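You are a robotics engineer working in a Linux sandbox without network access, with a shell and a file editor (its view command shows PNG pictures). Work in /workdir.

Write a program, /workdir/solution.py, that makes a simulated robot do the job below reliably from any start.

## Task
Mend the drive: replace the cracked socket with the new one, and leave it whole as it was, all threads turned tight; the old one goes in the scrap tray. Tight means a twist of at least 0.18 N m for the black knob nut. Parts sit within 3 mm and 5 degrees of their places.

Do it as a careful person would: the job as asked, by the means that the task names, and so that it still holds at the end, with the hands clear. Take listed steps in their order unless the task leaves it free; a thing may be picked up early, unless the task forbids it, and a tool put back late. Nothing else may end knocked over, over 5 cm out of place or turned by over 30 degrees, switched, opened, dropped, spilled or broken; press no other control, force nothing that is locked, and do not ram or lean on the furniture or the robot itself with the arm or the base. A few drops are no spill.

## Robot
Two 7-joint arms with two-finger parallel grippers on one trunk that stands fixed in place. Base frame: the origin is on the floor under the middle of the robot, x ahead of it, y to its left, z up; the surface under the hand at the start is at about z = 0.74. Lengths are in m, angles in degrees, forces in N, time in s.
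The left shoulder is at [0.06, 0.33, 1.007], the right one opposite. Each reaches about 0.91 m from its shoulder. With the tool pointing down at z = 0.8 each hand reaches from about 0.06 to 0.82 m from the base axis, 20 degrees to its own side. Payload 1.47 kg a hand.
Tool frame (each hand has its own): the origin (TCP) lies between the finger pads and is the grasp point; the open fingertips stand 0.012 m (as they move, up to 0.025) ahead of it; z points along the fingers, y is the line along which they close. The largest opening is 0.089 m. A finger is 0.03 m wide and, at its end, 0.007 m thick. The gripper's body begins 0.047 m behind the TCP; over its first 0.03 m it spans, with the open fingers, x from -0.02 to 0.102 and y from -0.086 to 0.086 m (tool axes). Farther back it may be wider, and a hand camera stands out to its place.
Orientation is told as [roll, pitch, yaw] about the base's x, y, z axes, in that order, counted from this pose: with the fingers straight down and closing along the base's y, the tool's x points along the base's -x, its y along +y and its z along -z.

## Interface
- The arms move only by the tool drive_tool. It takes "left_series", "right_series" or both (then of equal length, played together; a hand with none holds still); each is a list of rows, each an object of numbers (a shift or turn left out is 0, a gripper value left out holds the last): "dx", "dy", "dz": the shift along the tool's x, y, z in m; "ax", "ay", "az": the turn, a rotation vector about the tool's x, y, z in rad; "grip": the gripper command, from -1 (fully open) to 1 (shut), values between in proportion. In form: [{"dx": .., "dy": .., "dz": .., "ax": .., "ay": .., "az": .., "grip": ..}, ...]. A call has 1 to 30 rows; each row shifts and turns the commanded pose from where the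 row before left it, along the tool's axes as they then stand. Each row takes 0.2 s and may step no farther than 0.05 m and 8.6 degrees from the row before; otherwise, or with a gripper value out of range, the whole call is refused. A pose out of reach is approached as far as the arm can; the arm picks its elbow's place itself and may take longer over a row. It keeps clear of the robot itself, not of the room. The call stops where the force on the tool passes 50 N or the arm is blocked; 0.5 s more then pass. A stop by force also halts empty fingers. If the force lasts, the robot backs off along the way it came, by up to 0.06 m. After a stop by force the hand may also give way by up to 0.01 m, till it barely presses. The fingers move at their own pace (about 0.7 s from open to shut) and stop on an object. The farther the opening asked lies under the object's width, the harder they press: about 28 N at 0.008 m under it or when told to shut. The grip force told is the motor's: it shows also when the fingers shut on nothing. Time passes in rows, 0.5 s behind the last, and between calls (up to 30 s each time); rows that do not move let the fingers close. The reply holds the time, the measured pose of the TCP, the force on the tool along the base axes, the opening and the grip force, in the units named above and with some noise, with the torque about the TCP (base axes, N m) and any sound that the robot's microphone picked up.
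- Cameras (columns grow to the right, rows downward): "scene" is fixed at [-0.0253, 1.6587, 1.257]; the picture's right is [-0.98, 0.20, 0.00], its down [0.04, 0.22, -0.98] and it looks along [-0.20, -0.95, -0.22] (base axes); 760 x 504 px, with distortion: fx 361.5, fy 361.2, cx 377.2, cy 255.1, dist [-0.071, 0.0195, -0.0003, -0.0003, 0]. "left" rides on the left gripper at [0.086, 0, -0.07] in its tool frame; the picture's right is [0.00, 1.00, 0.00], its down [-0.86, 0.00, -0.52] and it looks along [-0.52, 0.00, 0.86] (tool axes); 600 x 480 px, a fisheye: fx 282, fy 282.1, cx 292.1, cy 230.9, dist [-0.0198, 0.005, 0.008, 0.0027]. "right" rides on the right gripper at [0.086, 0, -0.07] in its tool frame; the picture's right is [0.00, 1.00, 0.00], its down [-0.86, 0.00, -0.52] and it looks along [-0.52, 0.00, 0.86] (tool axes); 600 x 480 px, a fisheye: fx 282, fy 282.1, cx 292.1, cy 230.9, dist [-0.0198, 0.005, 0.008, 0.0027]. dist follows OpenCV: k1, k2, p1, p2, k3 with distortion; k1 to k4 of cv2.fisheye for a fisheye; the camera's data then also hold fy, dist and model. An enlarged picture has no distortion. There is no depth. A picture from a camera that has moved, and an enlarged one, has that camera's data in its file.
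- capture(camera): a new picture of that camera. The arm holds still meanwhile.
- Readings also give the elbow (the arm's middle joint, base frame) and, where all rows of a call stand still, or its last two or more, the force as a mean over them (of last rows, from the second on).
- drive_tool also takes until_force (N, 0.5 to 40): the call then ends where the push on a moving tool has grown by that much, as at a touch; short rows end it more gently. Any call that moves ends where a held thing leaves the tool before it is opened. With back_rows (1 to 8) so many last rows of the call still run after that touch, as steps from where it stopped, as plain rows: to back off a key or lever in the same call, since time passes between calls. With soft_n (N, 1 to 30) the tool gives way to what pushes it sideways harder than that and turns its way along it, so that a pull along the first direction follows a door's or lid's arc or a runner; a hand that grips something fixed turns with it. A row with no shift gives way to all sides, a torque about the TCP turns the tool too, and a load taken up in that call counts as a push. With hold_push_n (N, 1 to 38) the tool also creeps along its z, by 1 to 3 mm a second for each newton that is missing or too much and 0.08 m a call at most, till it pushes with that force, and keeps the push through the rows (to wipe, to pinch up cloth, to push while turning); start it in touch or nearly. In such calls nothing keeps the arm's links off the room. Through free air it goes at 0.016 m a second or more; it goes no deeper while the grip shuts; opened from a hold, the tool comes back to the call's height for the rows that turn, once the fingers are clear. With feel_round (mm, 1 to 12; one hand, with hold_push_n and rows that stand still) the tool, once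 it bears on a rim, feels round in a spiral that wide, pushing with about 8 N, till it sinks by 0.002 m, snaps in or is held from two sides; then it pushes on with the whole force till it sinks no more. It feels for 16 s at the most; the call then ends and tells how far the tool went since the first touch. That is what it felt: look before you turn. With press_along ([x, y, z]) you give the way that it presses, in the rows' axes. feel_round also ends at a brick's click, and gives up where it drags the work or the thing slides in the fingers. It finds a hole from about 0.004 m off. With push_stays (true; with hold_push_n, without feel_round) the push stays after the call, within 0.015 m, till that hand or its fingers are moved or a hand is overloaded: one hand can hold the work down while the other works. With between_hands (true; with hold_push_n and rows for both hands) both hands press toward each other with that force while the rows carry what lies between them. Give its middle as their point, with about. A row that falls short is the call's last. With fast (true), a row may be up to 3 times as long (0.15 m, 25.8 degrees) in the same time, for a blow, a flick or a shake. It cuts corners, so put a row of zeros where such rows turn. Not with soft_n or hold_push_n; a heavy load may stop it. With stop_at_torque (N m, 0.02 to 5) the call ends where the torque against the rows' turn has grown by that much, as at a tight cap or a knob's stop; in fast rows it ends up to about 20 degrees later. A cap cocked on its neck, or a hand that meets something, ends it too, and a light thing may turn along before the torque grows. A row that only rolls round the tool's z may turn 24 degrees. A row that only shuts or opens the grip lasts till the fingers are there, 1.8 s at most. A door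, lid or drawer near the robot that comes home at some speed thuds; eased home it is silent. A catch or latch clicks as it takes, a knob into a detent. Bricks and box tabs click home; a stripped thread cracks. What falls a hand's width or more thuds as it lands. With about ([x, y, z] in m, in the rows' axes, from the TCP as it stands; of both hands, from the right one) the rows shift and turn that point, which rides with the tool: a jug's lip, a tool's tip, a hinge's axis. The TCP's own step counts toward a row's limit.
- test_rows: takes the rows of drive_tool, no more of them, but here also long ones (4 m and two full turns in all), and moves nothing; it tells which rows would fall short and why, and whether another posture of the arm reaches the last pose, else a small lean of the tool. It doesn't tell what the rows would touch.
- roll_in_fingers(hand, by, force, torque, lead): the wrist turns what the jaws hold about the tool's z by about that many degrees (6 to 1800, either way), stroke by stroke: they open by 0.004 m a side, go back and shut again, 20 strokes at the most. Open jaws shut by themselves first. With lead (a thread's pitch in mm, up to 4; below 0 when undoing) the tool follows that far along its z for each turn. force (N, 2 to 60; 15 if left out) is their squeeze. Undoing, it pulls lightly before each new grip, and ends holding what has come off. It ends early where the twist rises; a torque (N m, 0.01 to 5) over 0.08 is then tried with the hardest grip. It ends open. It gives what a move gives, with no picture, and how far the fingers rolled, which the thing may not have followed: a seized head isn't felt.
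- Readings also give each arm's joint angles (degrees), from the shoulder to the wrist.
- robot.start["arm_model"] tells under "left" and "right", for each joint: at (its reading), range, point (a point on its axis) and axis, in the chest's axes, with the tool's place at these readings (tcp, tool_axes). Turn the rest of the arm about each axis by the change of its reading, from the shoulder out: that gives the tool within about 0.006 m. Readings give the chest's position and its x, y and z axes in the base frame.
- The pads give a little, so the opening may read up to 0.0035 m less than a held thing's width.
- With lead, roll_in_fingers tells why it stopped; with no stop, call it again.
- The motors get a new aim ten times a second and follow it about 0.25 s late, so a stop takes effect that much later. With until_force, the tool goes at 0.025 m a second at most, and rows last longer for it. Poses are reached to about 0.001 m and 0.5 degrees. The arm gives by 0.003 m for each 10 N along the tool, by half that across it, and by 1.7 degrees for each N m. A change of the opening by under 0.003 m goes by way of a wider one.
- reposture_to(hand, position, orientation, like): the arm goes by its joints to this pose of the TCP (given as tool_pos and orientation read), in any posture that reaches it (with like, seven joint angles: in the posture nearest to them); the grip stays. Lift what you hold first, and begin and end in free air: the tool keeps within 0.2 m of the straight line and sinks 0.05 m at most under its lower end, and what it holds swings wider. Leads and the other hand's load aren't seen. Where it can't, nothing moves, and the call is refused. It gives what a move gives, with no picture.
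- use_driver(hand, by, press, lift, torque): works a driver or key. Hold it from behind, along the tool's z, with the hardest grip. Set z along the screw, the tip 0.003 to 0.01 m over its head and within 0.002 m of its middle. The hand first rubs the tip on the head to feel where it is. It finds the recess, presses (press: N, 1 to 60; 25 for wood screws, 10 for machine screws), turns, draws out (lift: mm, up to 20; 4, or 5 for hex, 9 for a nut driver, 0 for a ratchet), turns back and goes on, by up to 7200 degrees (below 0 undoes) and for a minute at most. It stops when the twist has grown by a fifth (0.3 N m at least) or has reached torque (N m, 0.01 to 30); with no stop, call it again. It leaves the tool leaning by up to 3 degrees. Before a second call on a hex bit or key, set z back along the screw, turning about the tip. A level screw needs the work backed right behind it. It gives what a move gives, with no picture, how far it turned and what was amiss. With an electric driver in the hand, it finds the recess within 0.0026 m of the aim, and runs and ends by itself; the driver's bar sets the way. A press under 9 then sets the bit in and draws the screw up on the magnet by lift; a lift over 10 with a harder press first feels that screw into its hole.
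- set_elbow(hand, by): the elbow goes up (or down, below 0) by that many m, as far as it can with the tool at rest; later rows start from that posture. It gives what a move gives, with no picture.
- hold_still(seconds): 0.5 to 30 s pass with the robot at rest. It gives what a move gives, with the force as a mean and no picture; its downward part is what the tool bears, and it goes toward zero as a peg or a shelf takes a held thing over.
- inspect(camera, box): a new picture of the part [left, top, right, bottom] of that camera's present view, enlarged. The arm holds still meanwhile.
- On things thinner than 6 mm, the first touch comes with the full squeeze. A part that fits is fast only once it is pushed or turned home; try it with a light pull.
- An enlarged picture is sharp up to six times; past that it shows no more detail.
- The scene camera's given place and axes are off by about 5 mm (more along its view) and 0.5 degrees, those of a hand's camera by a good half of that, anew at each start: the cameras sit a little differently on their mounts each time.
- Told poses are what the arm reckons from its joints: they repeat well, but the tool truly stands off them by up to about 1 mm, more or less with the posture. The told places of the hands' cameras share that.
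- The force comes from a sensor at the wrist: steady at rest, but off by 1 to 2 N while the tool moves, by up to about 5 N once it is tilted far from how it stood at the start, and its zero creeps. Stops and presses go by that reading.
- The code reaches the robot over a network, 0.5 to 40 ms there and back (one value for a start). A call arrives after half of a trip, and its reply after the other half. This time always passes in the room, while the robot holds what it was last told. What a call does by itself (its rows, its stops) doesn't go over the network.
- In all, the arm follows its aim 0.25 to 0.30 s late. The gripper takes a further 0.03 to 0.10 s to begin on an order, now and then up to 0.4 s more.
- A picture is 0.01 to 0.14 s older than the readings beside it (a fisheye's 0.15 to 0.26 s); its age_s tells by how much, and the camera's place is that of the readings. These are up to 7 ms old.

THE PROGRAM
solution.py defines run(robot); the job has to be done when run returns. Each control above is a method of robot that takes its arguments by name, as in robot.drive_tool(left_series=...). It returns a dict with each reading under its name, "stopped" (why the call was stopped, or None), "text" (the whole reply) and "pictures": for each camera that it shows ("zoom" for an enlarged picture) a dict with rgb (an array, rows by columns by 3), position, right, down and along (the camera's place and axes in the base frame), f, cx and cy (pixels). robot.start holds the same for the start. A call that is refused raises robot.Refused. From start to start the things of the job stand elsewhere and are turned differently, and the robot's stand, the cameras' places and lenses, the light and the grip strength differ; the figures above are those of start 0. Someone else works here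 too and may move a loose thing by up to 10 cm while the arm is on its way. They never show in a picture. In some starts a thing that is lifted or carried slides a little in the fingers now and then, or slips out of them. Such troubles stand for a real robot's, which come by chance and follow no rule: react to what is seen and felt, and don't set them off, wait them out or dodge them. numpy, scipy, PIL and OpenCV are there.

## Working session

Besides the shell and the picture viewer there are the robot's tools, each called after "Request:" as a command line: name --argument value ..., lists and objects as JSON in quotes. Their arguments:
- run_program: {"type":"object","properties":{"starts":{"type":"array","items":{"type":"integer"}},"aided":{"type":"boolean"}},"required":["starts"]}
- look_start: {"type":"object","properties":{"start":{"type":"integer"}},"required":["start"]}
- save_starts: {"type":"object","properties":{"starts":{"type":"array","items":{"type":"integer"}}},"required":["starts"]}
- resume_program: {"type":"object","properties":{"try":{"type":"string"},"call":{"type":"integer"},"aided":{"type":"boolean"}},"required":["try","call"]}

Start 0 reads:
t: 0.0
left_tool_pos: [0.4089, 0.2171, 1.0882]
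left_orientation: [0.0, -0.1, 0.0]
left_wrist_force: [0.0, 0.0, 0.0]
left_moment: [0.0, 0.0, 0.0]
left_grip_width: 0.0888
left_grip_force: 0.0
left_joint angles: [84.9, -37.5, -47.0, 116.9, -26.5, 90.7, -135.9]
left_elbow: [0.0849, 0.4831, 1.2612]
right_tool_pos: [0.3709, -0.1259, 1.1125]
right_orientation: [0.0, 0.0, -0.1]
right_wrist_force: [0.0, 0.0, 0.0]
right_moment: [0.0, 0.0, 0.0]
right_grip_width: 0.0888
right_grip_force: 0.0
right_joint angles: [58.4, -21.4, -19.8, 112.8, -7.1, 87.4, -139.6]
right_elbow: [0.0432, -0.3912, 1.298]
chest position: [-0.0, 0.0, 1.007]
chest axes: [[1.0, -0.0002, 0.0], [0.0002, 1.0, 0.0], [0.0, 0.0, 1.0]]
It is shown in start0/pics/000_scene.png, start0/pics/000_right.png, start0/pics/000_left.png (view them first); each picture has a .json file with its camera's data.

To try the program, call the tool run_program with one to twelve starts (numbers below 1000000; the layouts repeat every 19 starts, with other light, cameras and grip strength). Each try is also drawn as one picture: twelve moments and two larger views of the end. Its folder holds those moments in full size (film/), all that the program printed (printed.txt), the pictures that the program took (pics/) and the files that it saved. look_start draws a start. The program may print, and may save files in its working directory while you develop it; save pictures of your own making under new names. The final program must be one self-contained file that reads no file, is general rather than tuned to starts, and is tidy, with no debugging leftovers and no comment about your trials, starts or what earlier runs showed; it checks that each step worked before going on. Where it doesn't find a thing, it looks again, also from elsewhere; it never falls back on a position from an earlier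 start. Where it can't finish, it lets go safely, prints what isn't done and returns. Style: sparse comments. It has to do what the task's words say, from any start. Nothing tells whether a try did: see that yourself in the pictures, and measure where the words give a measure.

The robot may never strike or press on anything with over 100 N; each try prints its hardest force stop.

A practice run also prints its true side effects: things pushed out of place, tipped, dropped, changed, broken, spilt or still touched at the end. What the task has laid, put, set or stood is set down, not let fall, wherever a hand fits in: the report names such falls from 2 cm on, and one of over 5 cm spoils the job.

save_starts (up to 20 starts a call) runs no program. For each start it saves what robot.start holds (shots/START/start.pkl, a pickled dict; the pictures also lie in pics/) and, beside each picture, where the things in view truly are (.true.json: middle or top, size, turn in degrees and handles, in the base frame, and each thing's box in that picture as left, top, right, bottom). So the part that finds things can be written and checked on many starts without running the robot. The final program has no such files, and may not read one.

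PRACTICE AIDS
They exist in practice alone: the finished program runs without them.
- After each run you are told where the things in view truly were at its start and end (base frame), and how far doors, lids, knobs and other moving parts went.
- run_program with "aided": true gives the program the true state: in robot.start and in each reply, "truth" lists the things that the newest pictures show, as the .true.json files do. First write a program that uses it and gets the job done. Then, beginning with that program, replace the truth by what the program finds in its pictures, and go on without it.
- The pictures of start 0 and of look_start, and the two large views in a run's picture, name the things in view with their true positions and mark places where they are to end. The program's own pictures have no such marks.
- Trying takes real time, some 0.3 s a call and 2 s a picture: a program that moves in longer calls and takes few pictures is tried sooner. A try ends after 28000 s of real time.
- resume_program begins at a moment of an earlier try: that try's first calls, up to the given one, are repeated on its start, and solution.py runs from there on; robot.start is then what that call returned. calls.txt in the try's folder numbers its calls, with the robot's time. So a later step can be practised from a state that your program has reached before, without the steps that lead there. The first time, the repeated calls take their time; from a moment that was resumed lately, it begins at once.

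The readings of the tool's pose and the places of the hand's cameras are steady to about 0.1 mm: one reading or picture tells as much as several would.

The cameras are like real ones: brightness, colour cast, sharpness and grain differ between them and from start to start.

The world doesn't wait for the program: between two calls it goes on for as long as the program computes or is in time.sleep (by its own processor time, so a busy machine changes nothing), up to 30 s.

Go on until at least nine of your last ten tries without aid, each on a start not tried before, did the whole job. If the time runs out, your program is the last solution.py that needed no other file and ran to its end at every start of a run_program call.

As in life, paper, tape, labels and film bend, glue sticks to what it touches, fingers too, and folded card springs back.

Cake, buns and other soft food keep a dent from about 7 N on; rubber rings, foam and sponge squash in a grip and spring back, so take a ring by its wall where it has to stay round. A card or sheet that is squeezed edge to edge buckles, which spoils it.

```bash
cd /workdir; ls -laR . | head -50; cat start0/pics/*.json; nproc; python3 -V
```

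```text
.:
total 16
drwxr-xr-x  4 agent agent 4096 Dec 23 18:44 .
drwxr-xr-x 22 root  root  4096 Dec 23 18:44 ..
drwxr-xr-x  2 agent agent 4096 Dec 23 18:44 pics
drwxr-xr-x  3 agent agent 4096 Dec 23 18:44 start0

./pics:
total 8
drwxr-xr-x 2 agent agent 4096 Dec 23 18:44 .
drwxr-xr-x 4 agent agent 4096 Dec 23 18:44 ..

./start0:
total 12
drwxr-xr-x 3 agent agent 4096 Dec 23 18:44 .
drwxr-xr-x 4 agent agent 4096 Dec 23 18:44 ..
drwxr-xr-x 2 agent agent 4096 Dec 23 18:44 pics

./start0/pics:
total 1364
drwxr-xr-x 2 agent agent   4096 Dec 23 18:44 .
drwxr-xr-x 3 agent agent   4096 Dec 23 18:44 ..
-rw-r--r-- 1 agent agent    270 Jan  1  1970 000_left.json
-rw-r--r-- 1 agent agent 381983 Jan  1  1970 000_left.png
-rw-r--r-- 1 agent agent    267 Jan  1  1970 000_right.json
-rw-r--r-- 1 agent agent 395466 Jan  1  1970 000_right.png
-rw-r--r-- 1 agent agent    276 Jan  1  1970 000_scene.json
-rw-r--r-- 1 agent agent 592900 Jan  1  1970 000_scene.png
{"position": [0.3228, 0.2168, 1.1579], "right": [-0.0008, 1.0, -0.0009], "down": [0.8551, 0.0011, 0.5185], "along": [0.5185, -0.0003, -0.8551], "f": 282.0, "cx": 292.1, "cy": 230.9, "fy": 282.1, "dist": [-0.0198, 0.005, 0.008, 0.0027], "model": "fisheye", "age_s": 0.18}{"position": [0.284, -0.1257, 1.1826], "right": [0.0, 1.0, -0.0015], "down": [0.8556, 0.0007, 0.5176], "along": [0.5176, -0.0013, -0.8556], "f": 282.0, "cx": 292.1, "cy": 230.9, "fy": 282.1, "dist": [-0.0198, 0.005, 0.008, 0.0027], "model": "fisheye", "age_s": 0.248}{"position": [-0.0253, 1.6587, 1.257], "right": [-0.9792, 0.2029, 0.0], "down": [0.045, 0.2171, -0.9751], "along": [-0.1978, -0.9548, -0.2217], "f": 361.5, "cx": 377.2, "cy": 255.1, "fy": 361.2, "dist": [-0.071, 0.0195, -0.0003, -0.0003, 0], "model": "radial", "age_s": 0.088}2
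Python 3.13.15
```

View /workdir/start0/pics/000_scene.png

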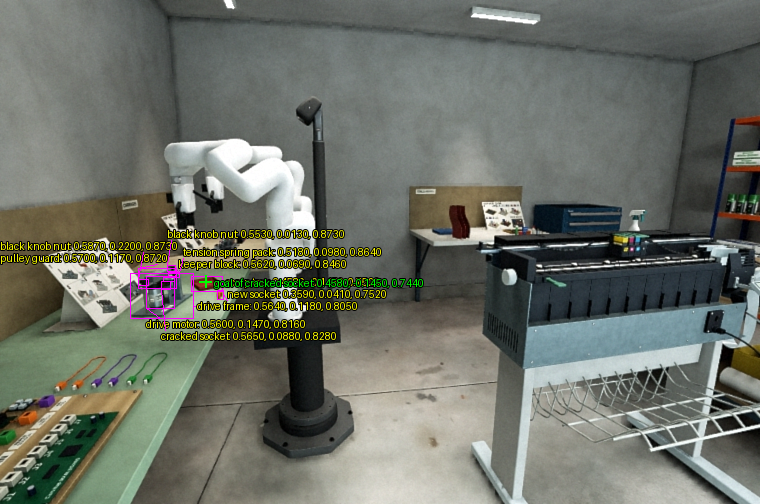

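View /workdir/start0/pics/000_right.png

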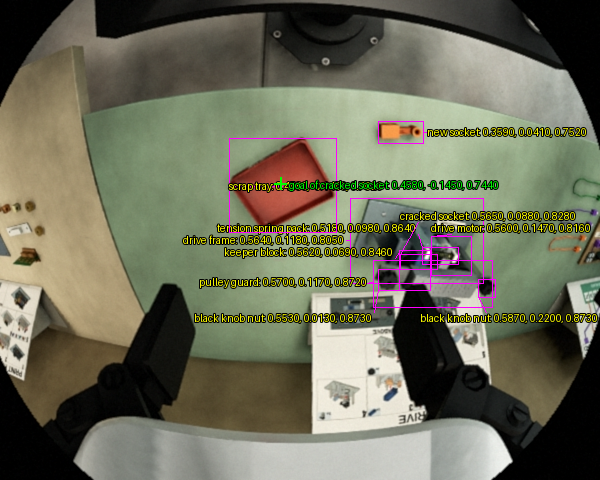

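View /workdir/start0/pics/000_left.png

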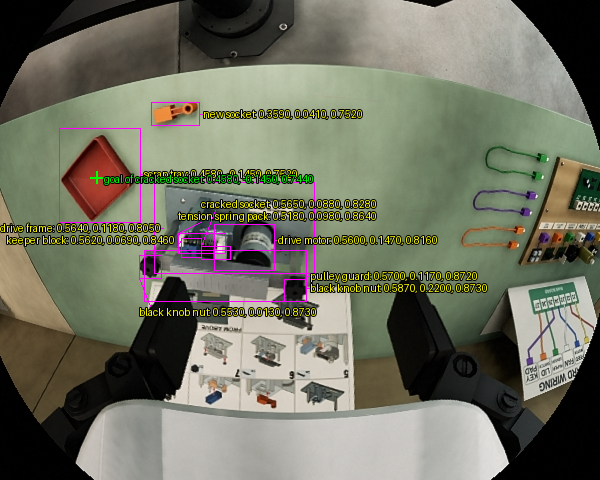

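Request:
save_starts --starts '[0,1,2,3,4,5,6,7,8,9,10,11,12,13,14,15,16,17,18]'

```text
shots/0: start.pkl, pics/000_scene.true.json, pics/000_right.true.json, pics/000_left.true.json
shots/1: start.pkl, pics/000_scene.true.json, pics/000_right.true.json, pics/000_left.true.json
shots/2: start.pkl, pics/000_scene.true.json, pics/000_right.true.json, pics/000_left.true.json
shots/3: start.pkl, pics/000_scene.true.json, pics/000_right.true.json, pics/000_left.true.json
shots/4: start.pkl, pics/000_scene.true.json, pics/000_right.true.json, pics/000_left.true.json
shots/5: start.pkl, pics/000_scene.true.json, pics/000_right.true.json, pics/000_left.true.json
shots/6: start.pkl, pics/000_scene.true.json, pics/000_right.true.json, pics/000_left.true.json
shots/7: start.pkl, pics/000_scene.true.json, pics/000_right.true.json, pics/000_left.true.json
shots/8: start.pkl, pics/000_scene.true.json, pics/000_right.true.json, pics/000_left.true.json
shots/9: start.pkl, pics/000_scene.true.json, pics/000_right.true.json, pics/000_left.true.json
shots/10: start.pkl, pics/000_scene.true.json, pics/000_right.true.json, pics/000_left.true.json
shots/11: start.pkl, pics/000_scene.true.json, pics/000_right.true.json, pics/000_left.true.json
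shots/12: start.pkl, pics/000_scene.true.json, pics/000_right.true.json, pics/000_left.true.json
shots/13: start.pkl, pics/000_scene.true.json, pics/000_right.true.json, pics/000_left.true.json
shots/14: start.pkl, pics/000_scene.true.json, pics/000_right.true.json, pics/000_left.true.json
shots/15: start.pkl, pics/000_scene.true.json, pics/000_right.true.json, pics/000_left.true.json
shots/16: start.pkl, pics/000_scene.true.json, pics/000_right.true.json, pics/000_left.true.json
shots/17: start.pkl, pics/000_scene.true.json, pics/000_right.true.json, pics/000_left.true.json
shots/18: start.pkl, pics/000_scene.true.json, pics/000_right.true.json, pics/000_left.true.json
```

```bash
cd /workdir; ls shots/0 shots/0/pics; cat shots/0/pics/000_left.true.json; echo; python3 -c "
import pickle
d=pickle.load(open('shots/0/start.pkl','rb'))
for k,v in d.items():
    if k=='pictures':
        for c,p in v.items(): print(c,{a:(b if a!='rgb' else b.shape) for a,b in p.items()})
    else: print(k,repr(v))
"; pip list 2>/dev/null
```

```text
shots/0:
pics
start.pkl

shots/0/pics:
000_left.json
000_left.png
000_left.true.json
000_right.json
000_right.png
000_right.true.json
000_scene.json
000_scene.png
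000_scene.true.json
{"time_s": 0.0, "things": [{"name": "drive frame", "centre": [0.564, 0.118, 0.805], "size": [0.254, 0.123, 0.13], "yaw": -100.0, "tilt": 0, "foot_top_z": [0.74, 0.87], "box": [154, 182, 314, 273]}, {"name": "new socket", "centre": [0.359, 0.041, 0.752], "size": [0.067, 0.022, 0.024], "yaw": -84.0, "tilt": 0, "foot_top_z": [0.74, 0.764], "box": [151, 102, 199, 125]}, {"name": "keeper block", "centre": [0.562, 0.069, 0.846], "size": [0.022, 0.068, 0.02], "yaw": -100.0, "tilt": 0, "foot_top_z": [0.836, 0.857], "box": [181, 238, 201, 257]}, {"name": "drive motor", "centre": [0.56, 0.147, 0.816], "size": [0.085, 0.084, 0.128], "yaw": -100.0, "tilt": 0, "foot_top_z": [0.752, 0.88], "box": [214, 224, 274, 270]}, {"name": "pulley guard", "centre": [0.57, 0.117, 0.872], "size": [0.236, 0.037, 0.029], "yaw": -100.0, "tilt": 0, "foot_top_z": [0.857, 0.886], "box": [144, 250, 306, 301]}, {"name": "tension spring pack", "centre": [0.518, 0.098, 0.864], "size": [0.061, 0.014, 0.014], "yaw": -100.0, "tilt": 0, "foot_top_z": [0.857, 0.871], "box": [178, 233, 225, 253]}, {"name": "black knob nut", "centre": [0.587, 0.22, 0.873], "size": [0.03, 0.03, 0.02], "yaw": -100.0, "tilt": 0, "foot_top_z": [0.863, 0.883], "box": [284, 279, 306, 301]}, {"name": "black knob nut", "centre": [0.553, 0.013, 0.873], "size": [0.03, 0.03, 0.02], "yaw": -100.0, "tilt": 0, "foot_top_z": [0.863, 0.883], "box": [139, 255, 161, 278]}, {"name": "cracked socket", "centre": [0.565, 0.088, 0.828], "size": [0.067, 0.022, 0.024], "yaw": -100.0, "tilt": 0, "foot_top_z": [0.816, 0.84], "box": [201, 246, 230, 259]}, {"name": "scrap tray", "top": [0.458, -0.145, 0.744], "size": [0.128, 0.098], "yaw": -58.0}, {"name": "scrap tray", "centre": [0.458, -0.145, 0.752], "size": [0.14, 0.11, 0.025], "yaw": -60.0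, "tilt": 0, "foot_top_z": [0.74, 0.765], "box": [59, 128, 140, 222]}]}
stopped None
text 't: 0.0\nleft_tool_pos: [0.4089, 0.2171, 1.0882]\nleft_orientation: [0.0, -0.1, 0.0]\nleft_wrist_force: [0.0, 0.0, 0.0]\nleft_moment: [0.0, 0.0, 0.0]\nleft_grip_width: 0.0888\nleft_grip_force: 0.0\nleft_joint angles: [84.9, -37.5, -47.0, 116.9, -26.5, 90.7, -135.9]\nleft_elbow: [0.0849, 0.4831, 1.2612]\nright_tool_pos: [0.3709, -0.1259, 1.1125]\nright_orientation: [0.0, 0.0, -0.1]\nright_wrist_force: [0.0, 0.0, 0.0]\nright_moment: [0.0, 0.0, 0.0]\nright_grip_width: 0.0888\nright_grip_force: 0.0\nright_joint angles: [58.4, -21.4, -19.8, 112.8, -7.1, 87.4, -139.6]\nright_elbow: [0.0432, -0.3912, 1.298]\nchest position: [-0.0, 0.0, 1.007]\nchest axes: [[1.0, -0.0002, 0.0], [0.0002, 1.0, 0.0], [0.0, 0.0, 1.0]]'
t 0.0
left_tool_pos [0.4089, 0.2171, 1.0882]
left_orientation [0.0, -0.1, 0.0]
left_wrist_force [0.0, 0.0, 0.0]
left_moment [0.0, 0.0, 0.0]
left_grip_width 0.0888
left_grip_force 0.0
left_joint angles [84.9, -37.5, -47.0, 116.9, -26.5, 90.7, -135.9]
left_elbow [0.0849, 0.4831, 1.2612]
right_tool_pos [0.3709, -0.1259, 1.1125]
right_orientation [0.0, 0.0, -0.1]
right_wrist_force [0.0, 0.0, 0.0]
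right_moment [0.0, 0.0, 0.0]
right_grip_width 0.0888
right_grip_force 0.0
right_joint angles [58.4, -21.4, -19.8, 112.8, -7.1, 87.4, -139.6]
right_elbow [0.0432, -0.3912, 1.298]
chest position [-0.0, 0.0, 1.007]
chest axes [[1.0, -0.0002, 0.0], [0.0002, 1.0, 0.0], [0.0, 0.0, 1.0]]
scene {'position': array([-0.0253,  1.6587,  1.257 ]), 'right': array([-0.9792,  0.2029,  0.    ]), 'down': array([ 0.045 ,  0.2171, -0.9751]), 'along': array([-0.1978, -0.9548, -0.2217]), 'f': 361.5, 'cx': 377.2, 'cy': 255.1, 'fy': 361.2, 'dist': array([-0.071 ,  0.0195, -0.0003, -0.0003,  0.    ]), 'model': 'radial', 'age_s': 0.088, 'rgb': (504, 760, 3)}
right {'position': array([ 0.284 , -0.1257,  1.1826]), 'right': array([ 0.    ,  1.    , -0.0015]), 'down': array([8.556e-01, 7.000e-04, 5.176e-01]), 'along': array([ 0.5176, -0.0013, -0.8556]), 'f': 282.0, 'cx': 292.1, 'cy': 230.9, 'fy': 282.1, 'dist': array([-0.0198,  0.005 ,  0.008 ,  0.0027]), 'model': 'fisheye', 'age_s': 0.248, 'rgb': (480, 600, 3)}
left {'position': array([0.3228, 0.2168, 1.1579]), 'right': array([-8.e-04,  1.e+00, -9.e-04]), 'down': array([0.8551, 0.0011, 0.5185]), 'along': array([ 5.185e-01, -3.000e-04, -8.551e-01]), 'f': 282.0, 'cx': 292.1, 'cy': 230.9, 'fy': 282.1, 'dist': array([-0.0198,  0.005 ,  0.008 ,  0.0027]), 'model': 'fisheye', 'age_s': 0.18, 'rgb': (480, 600, 3)}
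arm_model {'left': {'at': [84.86, -37.53, -46.99, 116.85, -26.54, 90.69, -135.88], 'range': [[-175.0, 175.0], [-116.0, 118.0], [-175.0, 175.0], [-3.0, 181.0], [-175.0, 175.0], [-95.0, 178.0], [-175.0, 175.0]], 'point': [[0.06, 0.33, 0.0], [0.06, 0.33, 0.0], [0.044, 0.5078, 0.2324], [0.0848, 0.4829, 0.2542], [0.354, 0.2698, 0.3278], [0.354, 0.2698, 0.3278], [0.4087, 0.217, 0.2309]], 'axis': [[0.0, 0.0, -1.0], [0.996, 0.0896, 0.0], [0.0546, -0.6067, -0.793], [0.6274, 0.6387, -0.4454], [-0.7177, 0.6963, -0.0125], [0.6963, 0.7177, 0.0016], [-0.0014, -0.0008, 1.0]], 'slides': [False, False, False, False, False, False, False], 'tcp': [0.4089, 0.2171, 0.0811], 'tool_axes': [[-1.0, 0.0002, -0.0014], [0.0002, 1.0, 0.0008], [0.0014, 0.0008, -1.0]]}, 'right': {'at': [58.45, -21.41, -19.76, 112.81, -7.09, 87.44, -139.65], 'range': [[-175.0, 175.0], [-116.0, 118.0], [-175.0, 175.0], [-3.0, 181.0], [-175.0, 175.0], [-95.0, 178.0], [-175.0, 175.0]], 'point': [[0.06, -0.33, 0.0], [0.06, -0.33, 0.0], [0.004, -0.4211, 0.2728], [0.0432, -0.3912, 0.2908], [0.3131, -0.1751, 0.3525], [0.3131, -0.1751, 0.3525], [0.3711, -0.126, 0.2555]], 'axis': [[0.0, 0.0, 1.0], [-0.8522, 0.5233, 0.0], [-0.191, -0.311, 0.931], [-0.6373, 0.7606, 0.1234], [0.7622, 0.6458, -0.0442], [-0.6464, 0.763, 0.0001], [0.0002, 0.0003, -1.0]], 'slides': [False, False, False, False, False, False, False], 'tcp': [0.3711, -0.1259, 0.1057], 'tool_axes': [[-1.0, 0.0013, -0.0002], [0.0013, 1.0, 0.0003], [0.0002, 0.0003, -1.0]]}}
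```

```bash
cd /workdir; python3 -c "
import json,glob,pickle
import numpy as np
for s in range(19):
    T={}
    for c in ['left','right','scene']:
        for t in json.load(open(f'shots/{s}/pics/000_{c}.true.json'))['things']:
            if 'centre' in t: T[(t['name'],tuple(t['centre']))]=t
    d=pickle.load(open(f'shots/{s}/start.pkl','rb'))
    print('---',s,d['left_tool_pos'],d['right_tool_pos'],d['chest position'])
    fr=[t for t in T.values() if t['name']=='drive frame'][0]
    a=np.radians(fr['yaw']);R=np.array([[np.cos(a),np.sin(a),0],[-np.sin(a),np.cos(a),0],[0,0,1]])
    for t in sorted(T.values(),key=lambda t:t['name']):
        l=R@(np.array(t['centre'])-fr['centre'])
        print('  ',t['name'].ljust(20),t['centre'],t['size'],t['yaw'],t['tilt'],np.round(l*1000).astype(int))
"; python3 -c "import numpy,scipy,cv2,PIL;print(numpy.__version__,scipy.__version__,cv2.__version__,PIL.__version__)"; python3 -c "import matplotlib"; python3 -c "import mujoco"; which gcc g++
```

```text
--- 0 [0.4089, 0.2171, 1.0882] [0.3709, -0.1259, 1.1125] [-0.0, 0.0, 1.007]
   black knob nut       [0.587, 0.22, 0.873] [0.03, 0.03, 0.02] -100.0 0 [-104    5   68]
   black knob nut       [0.553, 0.013, 0.873] [0.03, 0.03, 0.02] -100.0 0 [105   7  68]
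   cracked socket       [0.565, 0.088, 0.828] [0.067, 0.022, 0.024] -100.0 0 [29  6 23]
   drive frame          [0.564, 0.118, 0.805] [0.254, 0.123, 0.13] -100.0 0 [0 0 0]
   drive motor          [0.56, 0.147, 0.816] [0.085, 0.084, 0.128] -100.0 0 [-28  -9  11]
   keeper block         [0.562, 0.069, 0.846] [0.022, 0.068, 0.02] -100.0 0 [49  7 41]
   new socket           [0.359, 0.041, 0.752] [0.067, 0.022, 0.024] -84.0 0 [ 111 -189  -53]
   pulley guard         [0.57, 0.117, 0.872] [0.236, 0.037, 0.029] -100.0 0 [ 0  6 67]
   scrap tray           [0.458, -0.145, 0.752] [0.14, 0.11, 0.025] -60.0 0 [277 -59 -53]
   tension spring pack  [0.518, 0.098, 0.864] [0.061, 0.014, 0.014] -100.0 0 [ 28 -42  59]
--- 1 [0.4143, 0.3365, 1.0581] [0.3189, -0.029, 1.1446] [0.0, -0.0001, 1.0071]
   black knob nut       [0.614, 0.308, 0.873] [0.03, 0.03, 0.02] -132.0 0 [-104    7   68]
   black knob nut       [0.473, 0.153, 0.873] [0.03, 0.03, 0.02] -132.0 0 [105   6  68]
   cracked socket       [0.524, 0.209, 0.828] [0.067, 0.022, 0.024] -132.0 0 [29  6 23]
   drive frame          [0.539, 0.235, 0.805] [0.254, 0.123, 0.13] -132.0 0 [0 0 0]
   drive motor          [0.552, 0.262, 0.816] [0.085, 0.084, 0.128] -132.0 0 [-29  -8  11]
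   keeper block         [0.511, 0.195, 0.846] [0.022, 0.068, 0.02] -132.0 0 [48  6 41]
   new socket           [0.663, 0.054, 0.752] [0.067, 0.022, 0.024] -25.0 0 [ 52 213 -53]
   pulley guard         [0.543, 0.231, 0.872] [0.236, 0.037, 0.029] -132.0 0 [ 0  6 67]
   scrap tray           [0.484, -0.113, 0.752] [0.14, 0.11, 0.025] -44.0 0 [295 192 -53]
   tension spring pack  [0.489, 0.243, 0.864] [0.061, 0.014, 0.014] -132.0 0 [ 28 -43  59]
--- 2 [0.3776, 0.2677, 1.1354] [0.4503, -0.1067, 1.0538] [-0.0002, -0.0001, 1.0071]
   black knob nut       [0.592, 0.254, 0.873] [0.03, 0.03, 0.02] -81.0 0 [-105    8   68]
   black knob nut       [0.623, 0.046, 0.873] [0.03, 0.03, 0.02] -81.0 0 [105   6  68]
   cracked socket       [0.612, 0.121, 0.828] [0.067, 0.022, 0.024] -81.0 0 [29  6 23]
   drive frame          [0.601, 0.149, 0.805] [0.254, 0.123, 0.13] -81.0 0 [0 0 0]
   drive motor          [0.588, 0.176, 0.816] [0.085, 0.084, 0.128] -81.0 0 [-29  -9  11]
   keeper block         [0.614, 0.102, 0.846] [0.022, 0.068, 0.02] -81.0 0 [48  5 41]
   new socket           [0.424, 0.09, 0.752] [0.067, 0.022, 0.024] -81.0 0 [  31 -184  -53]
   pulley guard         [0.607, 0.15, 0.872] [0.236, 0.037, 0.029] -81.0 0 [ 0  6 67]
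   scrap tray           [0.553, -0.223, 0.752] [0.14, 0.11, 0.025] -89.0 0 [ 360 -106  -53]
   tension spring pack  [0.564, 0.116, 0.864] [0.061, 0.014, 0.014] -81.0 0 [ 27 -42  59]
--- 3 [0.4163, 0.2, 1.0401] [0.448, -0.1151, 1.0372] [-0.0002, 0.0001, 1.007]
   black knob nut       [0.544, 0.241, 0.873] [0.03, 0.03, 0.02] -99.0 0 [-105    8   68]
   black knob nut       [0.51, 0.034, 0.873] [0.03, 0.03, 0.02] -99.0 0 [104   6  68]
   cracked socket       [0.522, 0.108, 0.828] [0.067, 0.022, 0.024] -99.0 0 [29  7 23]
   drive frame          [0.52, 0.138, 0.805] [0.254, 0.123, 0.13] -99.0 0 [0 0 0]
   drive leaflet        [0.731, -0.042, 0.873] [0.42, 0.193, 0.265] -87.0 0 [145 237  68]
   drive motor          [0.517, 0.168, 0.816] [0.085, 0.084, 0.128] -99.0 0 [-29  -8  11]
   keeper block         [0.519, 0.09, 0.846] [0.022, 0.068, 0.02] -99.0 0 [48  7 41]
   new socket           [0.547, -0.143, 0.752] [0.067, 0.022, 0.024] -127.0 0 [273  71 -53]
   pulley guard         [0.527, 0.137, 0.872] [0.236, 0.037, 0.029] -99.0 0 [ 0  7 67]
   scrap tray           [0.536, -0.337, 0.752] [0.14, 0.11, 0.025] -84.0 0 [467  90 -53]
   tension spring pack  [0.475, 0.118, 0.864] [0.061, 0.014, 0.014] -99.0 0 [ 27 -41  59]
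--- 4 [0.318, 0.2282, 1.1458] [0.38, -0.0951, 1.0936] [-0.0001, 0.0002, 1.007]
   black knob nut       [0.55, 0.278, 0.873] [0.03, 0.03, 0.02] -85.0 0 [-105    7   68]
   black knob nut       [0.567, 0.068, 0.873] [0.03, 0.03, 0.02] -85.0 0 [106   6  68]
   cracked socket       [0.561, 0.144, 0.828] [0.067, 0.022, 0.024] -85.0 0 [30  6 23]
   drive frame          [0.552, 0.173, 0.805] [0.254, 0.123, 0.13] -85.0 0 [0 0 0]
   drive motor          [0.541, 0.2, 0.816] [0.085, 0.084, 0.128] -85.0 0 [-28  -9  11]
   keeper block         [0.562, 0.125, 0.846] [0.022, 0.068, 0.02] -85.0 0 [49  6 41]
   new socket           [0.406, 0.01, 0.752] [0.067, 0.022, 0.024] -172.0 0 [ 150 -160  -53]
   pulley guard         [0.558, 0.173, 0.872] [0.236, 0.037, 0.029] -85.0 0 [ 1  6 67]
   scrap tray           [0.573, -0.069, 0.752] [0.14, 0.11, 0.025] 161.0 0 [243   0 -53]
   tension spring pack  [0.513, 0.142, 0.864] [0.061, 0.014, 0.014] -85.0 0 [ 27 -42  59]
--- 5 [0.3647, 0.1424, 1.1382] [0.4136, -0.2079, 1.0741] [0.0, -0.0, 1.0071]
   black knob nut       [0.58, 0.117, 0.873] [0.03, 0.03, 0.02] -91.0 0 [-105    7   68]
   black knob nut       [0.576, -0.093, 0.873] [0.03, 0.03, 0.02] -91.0 0 [105   7  68]
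   cracked socket       [0.577, -0.018, 0.828] [0.067, 0.022, 0.024] -91.0 0 [30  7 23]
   drive frame          [0.571, 0.012, 0.805] [0.254, 0.123, 0.13] -91.0 0 [0 0 0]
   drive motor          [0.563, 0.04, 0.816] [0.085, 0.084, 0.128] -91.0 0 [-28  -8  11]
   keeper block         [0.577, -0.036, 0.846] [0.022, 0.068, 0.02] -91.0 0 [48  7 41]
   new socket           [0.472, -0.223, 0.752] [0.067, 0.022, 0.024] -15.0 0 [237 -95 -53]
   pulley guard         [0.578, 0.012, 0.872] [0.236, 0.037, 0.029] -91.0 0 [ 0  7 67]
   scrap tray           [0.509, -0.418, 0.752] [0.14, 0.11, 0.025] -84.0 0 [431 -54 -53]
   tension spring pack  [0.529, -0.015, 0.864] [0.061, 0.014, 0.014] -91.0 0 [ 28 -42  59]
--- 6 [0.3469, 0.18, 1.1129] [0.3717, -0.1243, 1.0761] [-0.0001, -0.0001, 1.0071]
   black knob nut       [0.673, 0.202, 0.873] [0.03, 0.03, 0.02] -87.0 0 [-105    6   68]
   black knob nut       [0.684, -0.007, 0.873] [0.03, 0.03, 0.02] -87.0 0 [104   7  68]
   cracked socket       [0.68, 0.068, 0.828] [0.067, 0.022, 0.024] -87.0 0 [29  6 23]
   drive frame          [0.672, 0.097, 0.805] [0.254, 0.123, 0.13] -87.0 0 [0 0 0]
   drive motor          [0.662, 0.125, 0.816] [0.085, 0.084, 0.128] -87.0 0 [-28  -9  11]
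   keeper block         [0.681, 0.05, 0.846] [0.022, 0.068, 0.02] -87.0 0 [47  7 41]
   new socket           [0.518, 0.235, 0.752] [0.067, 0.022, 0.024] 47.0 0 [-146 -147  -53]
   pulley guard         [0.678, 0.098, 0.872] [0.236, 0.037, 0.029] -87.0 0 [-1  6 67]
   tension spring pack  [0.632, 0.068, 0.864] [0.061, 0.014, 0.014] -87.0 0 [ 27 -41  59]
--- 7 [0.3974, 0.236, 1.1007] [0.3892, -0.0459, 1.0861] [0.0, -0.0, 1.007]
   black knob nut       [0.669, 0.223, 0.873] [0.03, 0.03, 0.02] -152.0 0 [-105    6   68]
   black knob nut       [0.484, 0.123, 0.873] [0.03, 0.03, 0.02] -152.0 0 [106   7  68]
   cracked socket       [0.551, 0.159, 0.828] [0.067, 0.022, 0.024] -152.0 0 [30  7 23]
   drive frame          [0.574, 0.179, 0.805] [0.254, 0.123, 0.13] -152.0 0 [0 0 0]
   drive motor          [0.595, 0.2, 0.816] [0.085, 0.084, 0.128] -152.0 0 [-28  -9  11]
   keeper block         [0.535, 0.15, 0.846] [0.022, 0.068, 0.02] -152.0 0 [48  7 41]
   new socket           [0.449, -0.222, 0.752] [0.067, 0.022, 0.024] -54.0 0 [299 295 -53]
   pulley guard         [0.577, 0.173, 0.872] [0.236, 0.037, 0.029] -152.0 0 [ 0  7 67]
   tension spring pack  [0.53, 0.202, 0.864] [0.061, 0.014, 0.014] -152.0 0 [ 28 -41  59]
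--- 8 [0.4694, 0.3552, 1.0559] [0.4623, -0.0237, 1.1333] [-0.0, -0.0, 1.0069]
   black knob nut       [0.54, 0.311, 0.873] [0.03, 0.03, 0.02] -41.0 0 [-104    6   68]
   black knob nut       [0.698, 0.174, 0.873] [0.03, 0.03, 0.02] -41.0 0 [105   6  68]
   cracked socket       [0.641, 0.223, 0.828] [0.067, 0.022, 0.024] -41.0 0 [29  6 23]
   drive frame          [0.615, 0.238, 0.805] [0.254, 0.123, 0.13] -41.0 0 [0 0 0]
   drive motor          [0.588, 0.25, 0.816] [0.085, 0.084, 0.128] -41.0 0 [-28  -9  11]
   keeper block         [0.655, 0.211, 0.846] [0.022, 0.068, 0.02] -41.0 0 [48  6 41]
   new socket           [0.566, -0.06, 0.752] [0.067, 0.022, 0.024] 179.0 0 [ 159 -257  -53]
   pulley guard         [0.619, 0.242, 0.872] [0.236, 0.037, 0.029] -41.0 0 [ 0  6 67]
   tension spring pack  [0.608, 0.188, 0.864] [0.061, 0.014, 0.014] -41.0 0 [ 28 -42  59]
--- 9 [0.3768, 0.3721, 1.1054] [0.4622, -0.0214, 1.0689] [0.0001, -0.0001, 1.007]
   black knob nut       [0.645, 0.339, 0.873] [0.03, 0.03, 0.02] -112.0 0 [-104    7   68]
   black knob nut       [0.565, 0.145, 0.873] [0.03, 0.03, 0.02] -112.0 0 [105   6  68]
   cracked socket       [0.594, 0.215, 0.828] [0.067, 0.022, 0.024] -112.0 0 [30  7 23]
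   drive frame          [0.599, 0.245, 0.805] [0.254, 0.123, 0.13] -112.0 0 [0 0 0]
   drive motor          [0.602, 0.274, 0.816] [0.085, 0.084, 0.128] -112.0 0 [-28  -8  11]
   keeper block         [0.586, 0.198, 0.846] [0.022, 0.068, 0.02] -112.0 0 [48  6 41]
   new socket           [0.522, -0.177, 0.752] [0.067, 0.022, 0.024] 171.0 0 [420  87 -53]
   pulley guard         [0.605, 0.242, 0.872] [0.236, 0.037, 0.029] -112.0 0 [ 1  7 67]
   scrap tray           [0.515, 0.001, 0.752] [0.14, 0.11, 0.025] 177.0 0 [258  14 -53]
   tension spring pack  [0.55, 0.235, 0.864] [0.061, 0.014, 0.014] -112.0 0 [ 28 -42  59]
--- 10 [0.4848, 0.4533, 1.0997] [0.3896, -0.0395, 1.0731] [-0.0, 0.0, 1.0072]
   black knob nut       [0.566, 0.296, 0.873] [0.03, 0.03, 0.02] -85.0 0 [-105    7   68]
   black knob nut       [0.584, 0.087, 0.873] [0.03, 0.03, 0.02] -85.0 0 [105   7  68]
   cracked socket       [0.577, 0.162, 0.828] [0.067, 0.022, 0.024] -85.0 0 [30  6 23]
   drive frame          [0.568, 0.191, 0.805] [0.254, 0.123, 0.13] -85.0 0 [0 0 0]
   drive motor          [0.557, 0.219, 0.816] [0.085, 0.084, 0.128] -85.0 0 [-29  -9  11]
   keeper block         [0.579, 0.144, 0.846] [0.022, 0.068, 0.02] -85.0 0 [48  7 41]
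   new socket           [0.448, 0.143, 0.752] [0.067, 0.022, 0.024] -48.0 0 [  37 -124  -53]
   pulley guard         [0.575, 0.192, 0.872] [0.236, 0.037, 0.029] -85.0 0 [ 0  7 67]
   scrap tray           [0.561, -0.026, 0.752] [0.14, 0.11, 0.025] -179.0 0 [216 -26 -53]
   tension spring pack  [0.53, 0.16, 0.864] [0.061, 0.014, 0.014] -85.0 0 [ 28 -41  59]
--- 11 [0.3386, 0.1972, 1.1228] [0.4352, -0.157, 1.0517] [0.0001, -0.0001, 1.007]
   black knob nut       [0.619, 0.179, 0.873] [0.03, 0.03, 0.02] -65.0 0 [-105    6   68]
   black knob nut       [0.708, -0.011, 0.873] [0.03, 0.03, 0.02] -65.0 0 [105   6  68]
   cracked socket       [0.676, 0.057, 0.828] [0.067, 0.022, 0.024] -65.0 0 [29  6 23]
   drive frame          [0.658, 0.081, 0.805] [0.254, 0.123, 0.13] -65.0 0 [0 0 0]
   drive motor          [0.638, 0.104, 0.816] [0.085, 0.084, 0.128] -65.0 0 [-29  -8  11]
   keeper block         [0.684, 0.041, 0.846] [0.022, 0.068, 0.02] -65.0 0 [47  7 41]
   new socket           [0.48, -0.063, 0.752] [0.067, 0.022, 0.024] -143.0 0 [  55 -222  -53]
   pulley guard         [0.664, 0.084, 0.872] [0.236, 0.037, 0.029] -65.0 0 [ 0  7 67]
   scrap tray           [0.583, -0.245, 0.752] [0.14, 0.11, 0.025] -120.0 0 [ 264 -206  -53]
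   tension spring pack  [0.632, 0.039, 0.864] [0.061, 0.014, 0.014] -65.0 0 [ 27 -41  59]
--- 12 [0.4009, 0.2309, 1.0732] [0.3789, -0.0958, 1.1124] [0.0001, -0.0001, 1.0072]
   black knob nut       [0.611, 0.221, 0.873] [0.03, 0.03, 0.02] -122.0 0 [-105    6   68]
   black knob nut       [0.501, 0.042, 0.873] [0.03, 0.03, 0.02] -122.0 0 [105   8  68]
   cracked socket       [0.54, 0.106, 0.828] [0.067, 0.022, 0.024] -122.0 0 [30  7 23]
   drive frame          [0.55, 0.135, 0.805] [0.254, 0.123, 0.13] -122.0 0 [0 0 0]
   drive motor          [0.558, 0.164, 0.816] [0.085, 0.084, 0.128] -122.0 0 [-29  -9  11]
   keeper block         [0.531, 0.091, 0.846] [0.022, 0.068, 0.02] -122.0 0 [47  7 41]
   new socket           [0.557, -0.112, 0.752] [0.067, 0.022, 0.024] 37.0 0 [206 137 -53]
   pulley guard         [0.556, 0.132, 0.872] [0.236, 0.037, 0.029] -122.0 0 [-1  7 67]
   tension spring pack  [0.501, 0.133, 0.864] [0.061, 0.014, 0.014] -122.0 0 [ 28 -40  59]
--- 13 [0.4001, 0.2323, 1.1072] [0.3776, -0.1043, 1.0678] [0.0001, 0.0001, 1.007]
   black knob nut       [0.698, 0.208, 0.873] [0.03, 0.03, 0.02] -110.0 0 [-105    7   68]
   black knob nut       [0.627, 0.011, 0.873] [0.03, 0.03, 0.02] -110.0 0 [105   7  68]
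   cracked socket       [0.652, 0.082, 0.828] [0.067, 0.022, 0.024] -110.0 0 [30  7 23]
   drive frame          [0.656, 0.112, 0.805] [0.254, 0.123, 0.13] -110.0 0 [0 0 0]
   drive motor          [0.658, 0.142, 0.816] [0.085, 0.084, 0.128] -110.0 0 [-29  -8  11]
   keeper block         [0.646, 0.065, 0.846] [0.022, 0.068, 0.02] -110.0 0 [48  7 41]
   new socket           [0.547, -0.215, 0.752] [0.067, 0.022, 0.024] 101.0 0 [345   9 -53]
   pulley guard         [0.662, 0.11, 0.872] [0.236, 0.037, 0.029] -110.0 0 [ 0  6 67]
   tension spring pack  [0.608, 0.1, 0.864] [0.061, 0.014, 0.014] -110.0 0 [ 28 -41  59]
--- 14 [0.4329, 0.2412, 1.0391] [0.4555, -0.0829, 1.0501] [0.0001, -0.0, 1.007]
   black knob nut       [0.639, 0.254, 0.873] [0.03, 0.03, 0.02] -91.0 0 [-105    6   68]
   black knob nut       [0.635, 0.044, 0.873] [0.03, 0.03, 0.02] -91.0 0 [105   6  68]
   cracked socket       [0.637, 0.119, 0.828] [0.067, 0.022, 0.024] -91.0 0 [30  7 23]
   drive frame          [0.631, 0.149, 0.805] [0.254, 0.123, 0.13] -91.0 0 [0 0 0]
   drive motor          [0.623, 0.177, 0.816] [0.085, 0.084, 0.128] -91.0 0 [-28  -8  11]
   keeper block         [0.636, 0.101, 0.846] [0.022, 0.068, 0.02] -91.0 0 [48  6 41]
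   new socket           [0.456, 0.125, 0.752] [0.067, 0.022, 0.024] -137.0 0 [  27 -175  -53]
   pulley guard         [0.637, 0.149, 0.872] [0.236, 0.037, 0.029] -91.0 0 [ 0  6 67]
   scrap tray           [0.628, -0.271, 0.752] [0.14, 0.11, 0.025] -83.0 0 [420   4 -53]
   tension spring pack  [0.589, 0.122, 0.864] [0.061, 0.014, 0.014] -91.0 0 [ 28 -42  59]
--- 15 [0.4593, 0.3231, 1.051] [0.3795, -0.096, 1.0704] [0.0001, 0.0001, 1.007]
   black knob nut       [0.675, 0.278, 0.873] [0.03, 0.03, 0.02] -123.0 0 [-105    7   68]
   black knob nut       [0.559, 0.102, 0.873] [0.03, 0.03, 0.02] -123.0 0 [106   6  68]
   cracked socket       [0.601, 0.165, 0.828] [0.067, 0.022, 0.024] -123.0 0 [30  7 23]
   drive frame          [0.612, 0.194, 0.805] [0.254, 0.123, 0.13] -123.0 0 [0 0 0]
   drive motor          [0.62, 0.222, 0.816] [0.085, 0.084, 0.128] -123.0 0 [-28  -9  11]
   keeper block         [0.591, 0.15, 0.846] [0.022, 0.068, 0.02] -123.0 0 [48  6 41]
   new socket           [0.592, -0.038, 0.752] [0.067, 0.022, 0.024] -113.0 0 [205 110 -53]
   pulley guard         [0.617, 0.19, 0.872] [0.236, 0.037, 0.029] -123.0 0 [ 1  6 67]
   scrap tray           [0.555, -0.249, 0.752] [0.14, 0.11, 0.025] -92.0 0 [403 193 -53]
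   tension spring pack  [0.562, 0.193, 0.864] [0.061, 0.014, 0.014] -123.0 0 [ 28 -41  59]
--- 16 [0.3348, 0.2031, 1.1247] [0.3823, -0.084, 1.0688] [-0.0001, 0.0001, 1.007]
   black knob nut       [0.599, 0.246, 0.873] [0.03, 0.03, 0.02] -126.0 0 [-105    7   68]
   black knob nut       [0.476, 0.076, 0.873] [0.03, 0.03, 0.02] -126.0 0 [105   7  68]
   cracked socket       [0.52, 0.137, 0.828] [0.067, 0.022, 0.024] -126.0 0 [30  7 23]
   drive frame          [0.532, 0.165, 0.805] [0.254, 0.123, 0.13] -126.0 0 [0 0 0]
   drive motor          [0.542, 0.193, 0.816] [0.085, 0.084, 0.128] -126.0 0 [-29  -8  11]
   keeper block         [0.51, 0.122, 0.846] [0.022, 0.068, 0.02] -126.0 0 [48  7 41]
   new socket           [0.609, -0.054, 0.752] [0.067, 0.022, 0.024] -157.0 0 [132 191 -53]
   pulley guard         [0.538, 0.161, 0.872] [0.236, 0.037, 0.029] -126.0 0 [ 0  7 67]
   tension spring pack  [0.483, 0.167, 0.864] [0.061, 0.014, 0.014] -126.0 0 [ 27 -41  59]
--- 17 [0.3357, 0.202, 1.1327] [0.3657, -0.1396, 1.1344] [0.0003, 0.0, 1.0071]
   black knob nut       [0.543, 0.165, 0.873] [0.03, 0.03, 0.02] -13.0 0 [-105    7   68]
   black knob nut       [0.747, 0.117, 0.873] [0.03, 0.03, 0.02] -13.0 0 [104   6  68]
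   cracked socket       [0.674, 0.134, 0.828] [0.067, 0.022, 0.024] -13.0 0 [29  6 23]
   drive frame          [0.644, 0.135, 0.805] [0.254, 0.123, 0.13] -13.0 0 [0 0 0]
   drive motor          [0.614, 0.133, 0.816] [0.085, 0.084, 0.128] -13.0 0 [-29  -9  11]
   keeper block         [0.692, 0.13, 0.846] [0.022, 0.068, 0.02] -13.0 0 [48  6 41]
   new socket           [0.683, -0.171, 0.752] [0.067, 0.022, 0.024] -175.0 0 [ 107 -289  -53]
   pulley guard         [0.645, 0.141, 0.872] [0.236, 0.037, 0.029] -13.0 0 [ 0  6 67]
   tension spring pack  [0.661, 0.088, 0.864] [0.061, 0.014, 0.014] -13.0 0 [ 27 -42  59]
--- 18 [0.3434, 0.1877, 1.1367] [0.3709, -0.1229, 1.0934] [0.0001, -0.0002, 1.007]
   black knob nut       [0.699, 0.228, 0.873] [0.03, 0.03, 0.02] -125.0 0 [-105    7   68]
   black knob nut       [0.578, 0.056, 0.873] [0.03, 0.03, 0.02] -125.0 0 [105   7  68]
   cracked socket       [0.621, 0.118, 0.828] [0.067, 0.022, 0.024] -125.0 0 [30  6 23]
   drive frame          [0.633, 0.146, 0.805] [0.254, 0.123, 0.13] -125.0 0 [0 0 0]
   drive motor          [0.643, 0.174, 0.816] [0.085, 0.084, 0.128] -125.0 0 [-29  -8  11]
   keeper block         [0.611, 0.103, 0.846] [0.022, 0.068, 0.02] -125.0 0 [48  7 41]
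   new socket           [0.723, -0.042, 0.752] [0.067, 0.022, 0.024] 151.0 0 [102 182 -53]
   pulley guard         [0.638, 0.142, 0.872] [0.236, 0.037, 0.029] -125.0 0 [ 0  6 67]
   scrap tray           [0.563, -0.121, 0.752] [0.14, 0.11, 0.025] 30.0 0 [259  96 -53]
   tension spring pack  [0.583, 0.147, 0.864] [0.061, 0.014, 0.014] -125.0 0 [ 28 -42  59]
2.3.5 1.16.1 4.12.0 12.3.0Traceback (most recent call last):
  File "<string>", line 1, in <module>
    import matplotlib
ModuleNotFoundError: No module named 'matplotlib'
which: no gcc in (/usr/local/sbin:/usr/local/bin:/usr/sbin:/usr/bin:/sbin:/bin)
which: no g++ in (/usr/local/sbin:/usr/local/bin:/usr/sbin:/usr/bin:/sbin:/bin)
```

```bash
cd /workdir; python3 -c "
from PIL import Image
for c in ['left','right']:
  W=Image.new('RGB',(600*4,480*3))
  for i in range(12):
    W.paste(Image.open(f'shots/{i}/pics/000_{c}.png'),(600*(i%4),480*(i//4)))
  W.save(f'/tmp/m_{c}.png')
"
```

```text
(no output)
```

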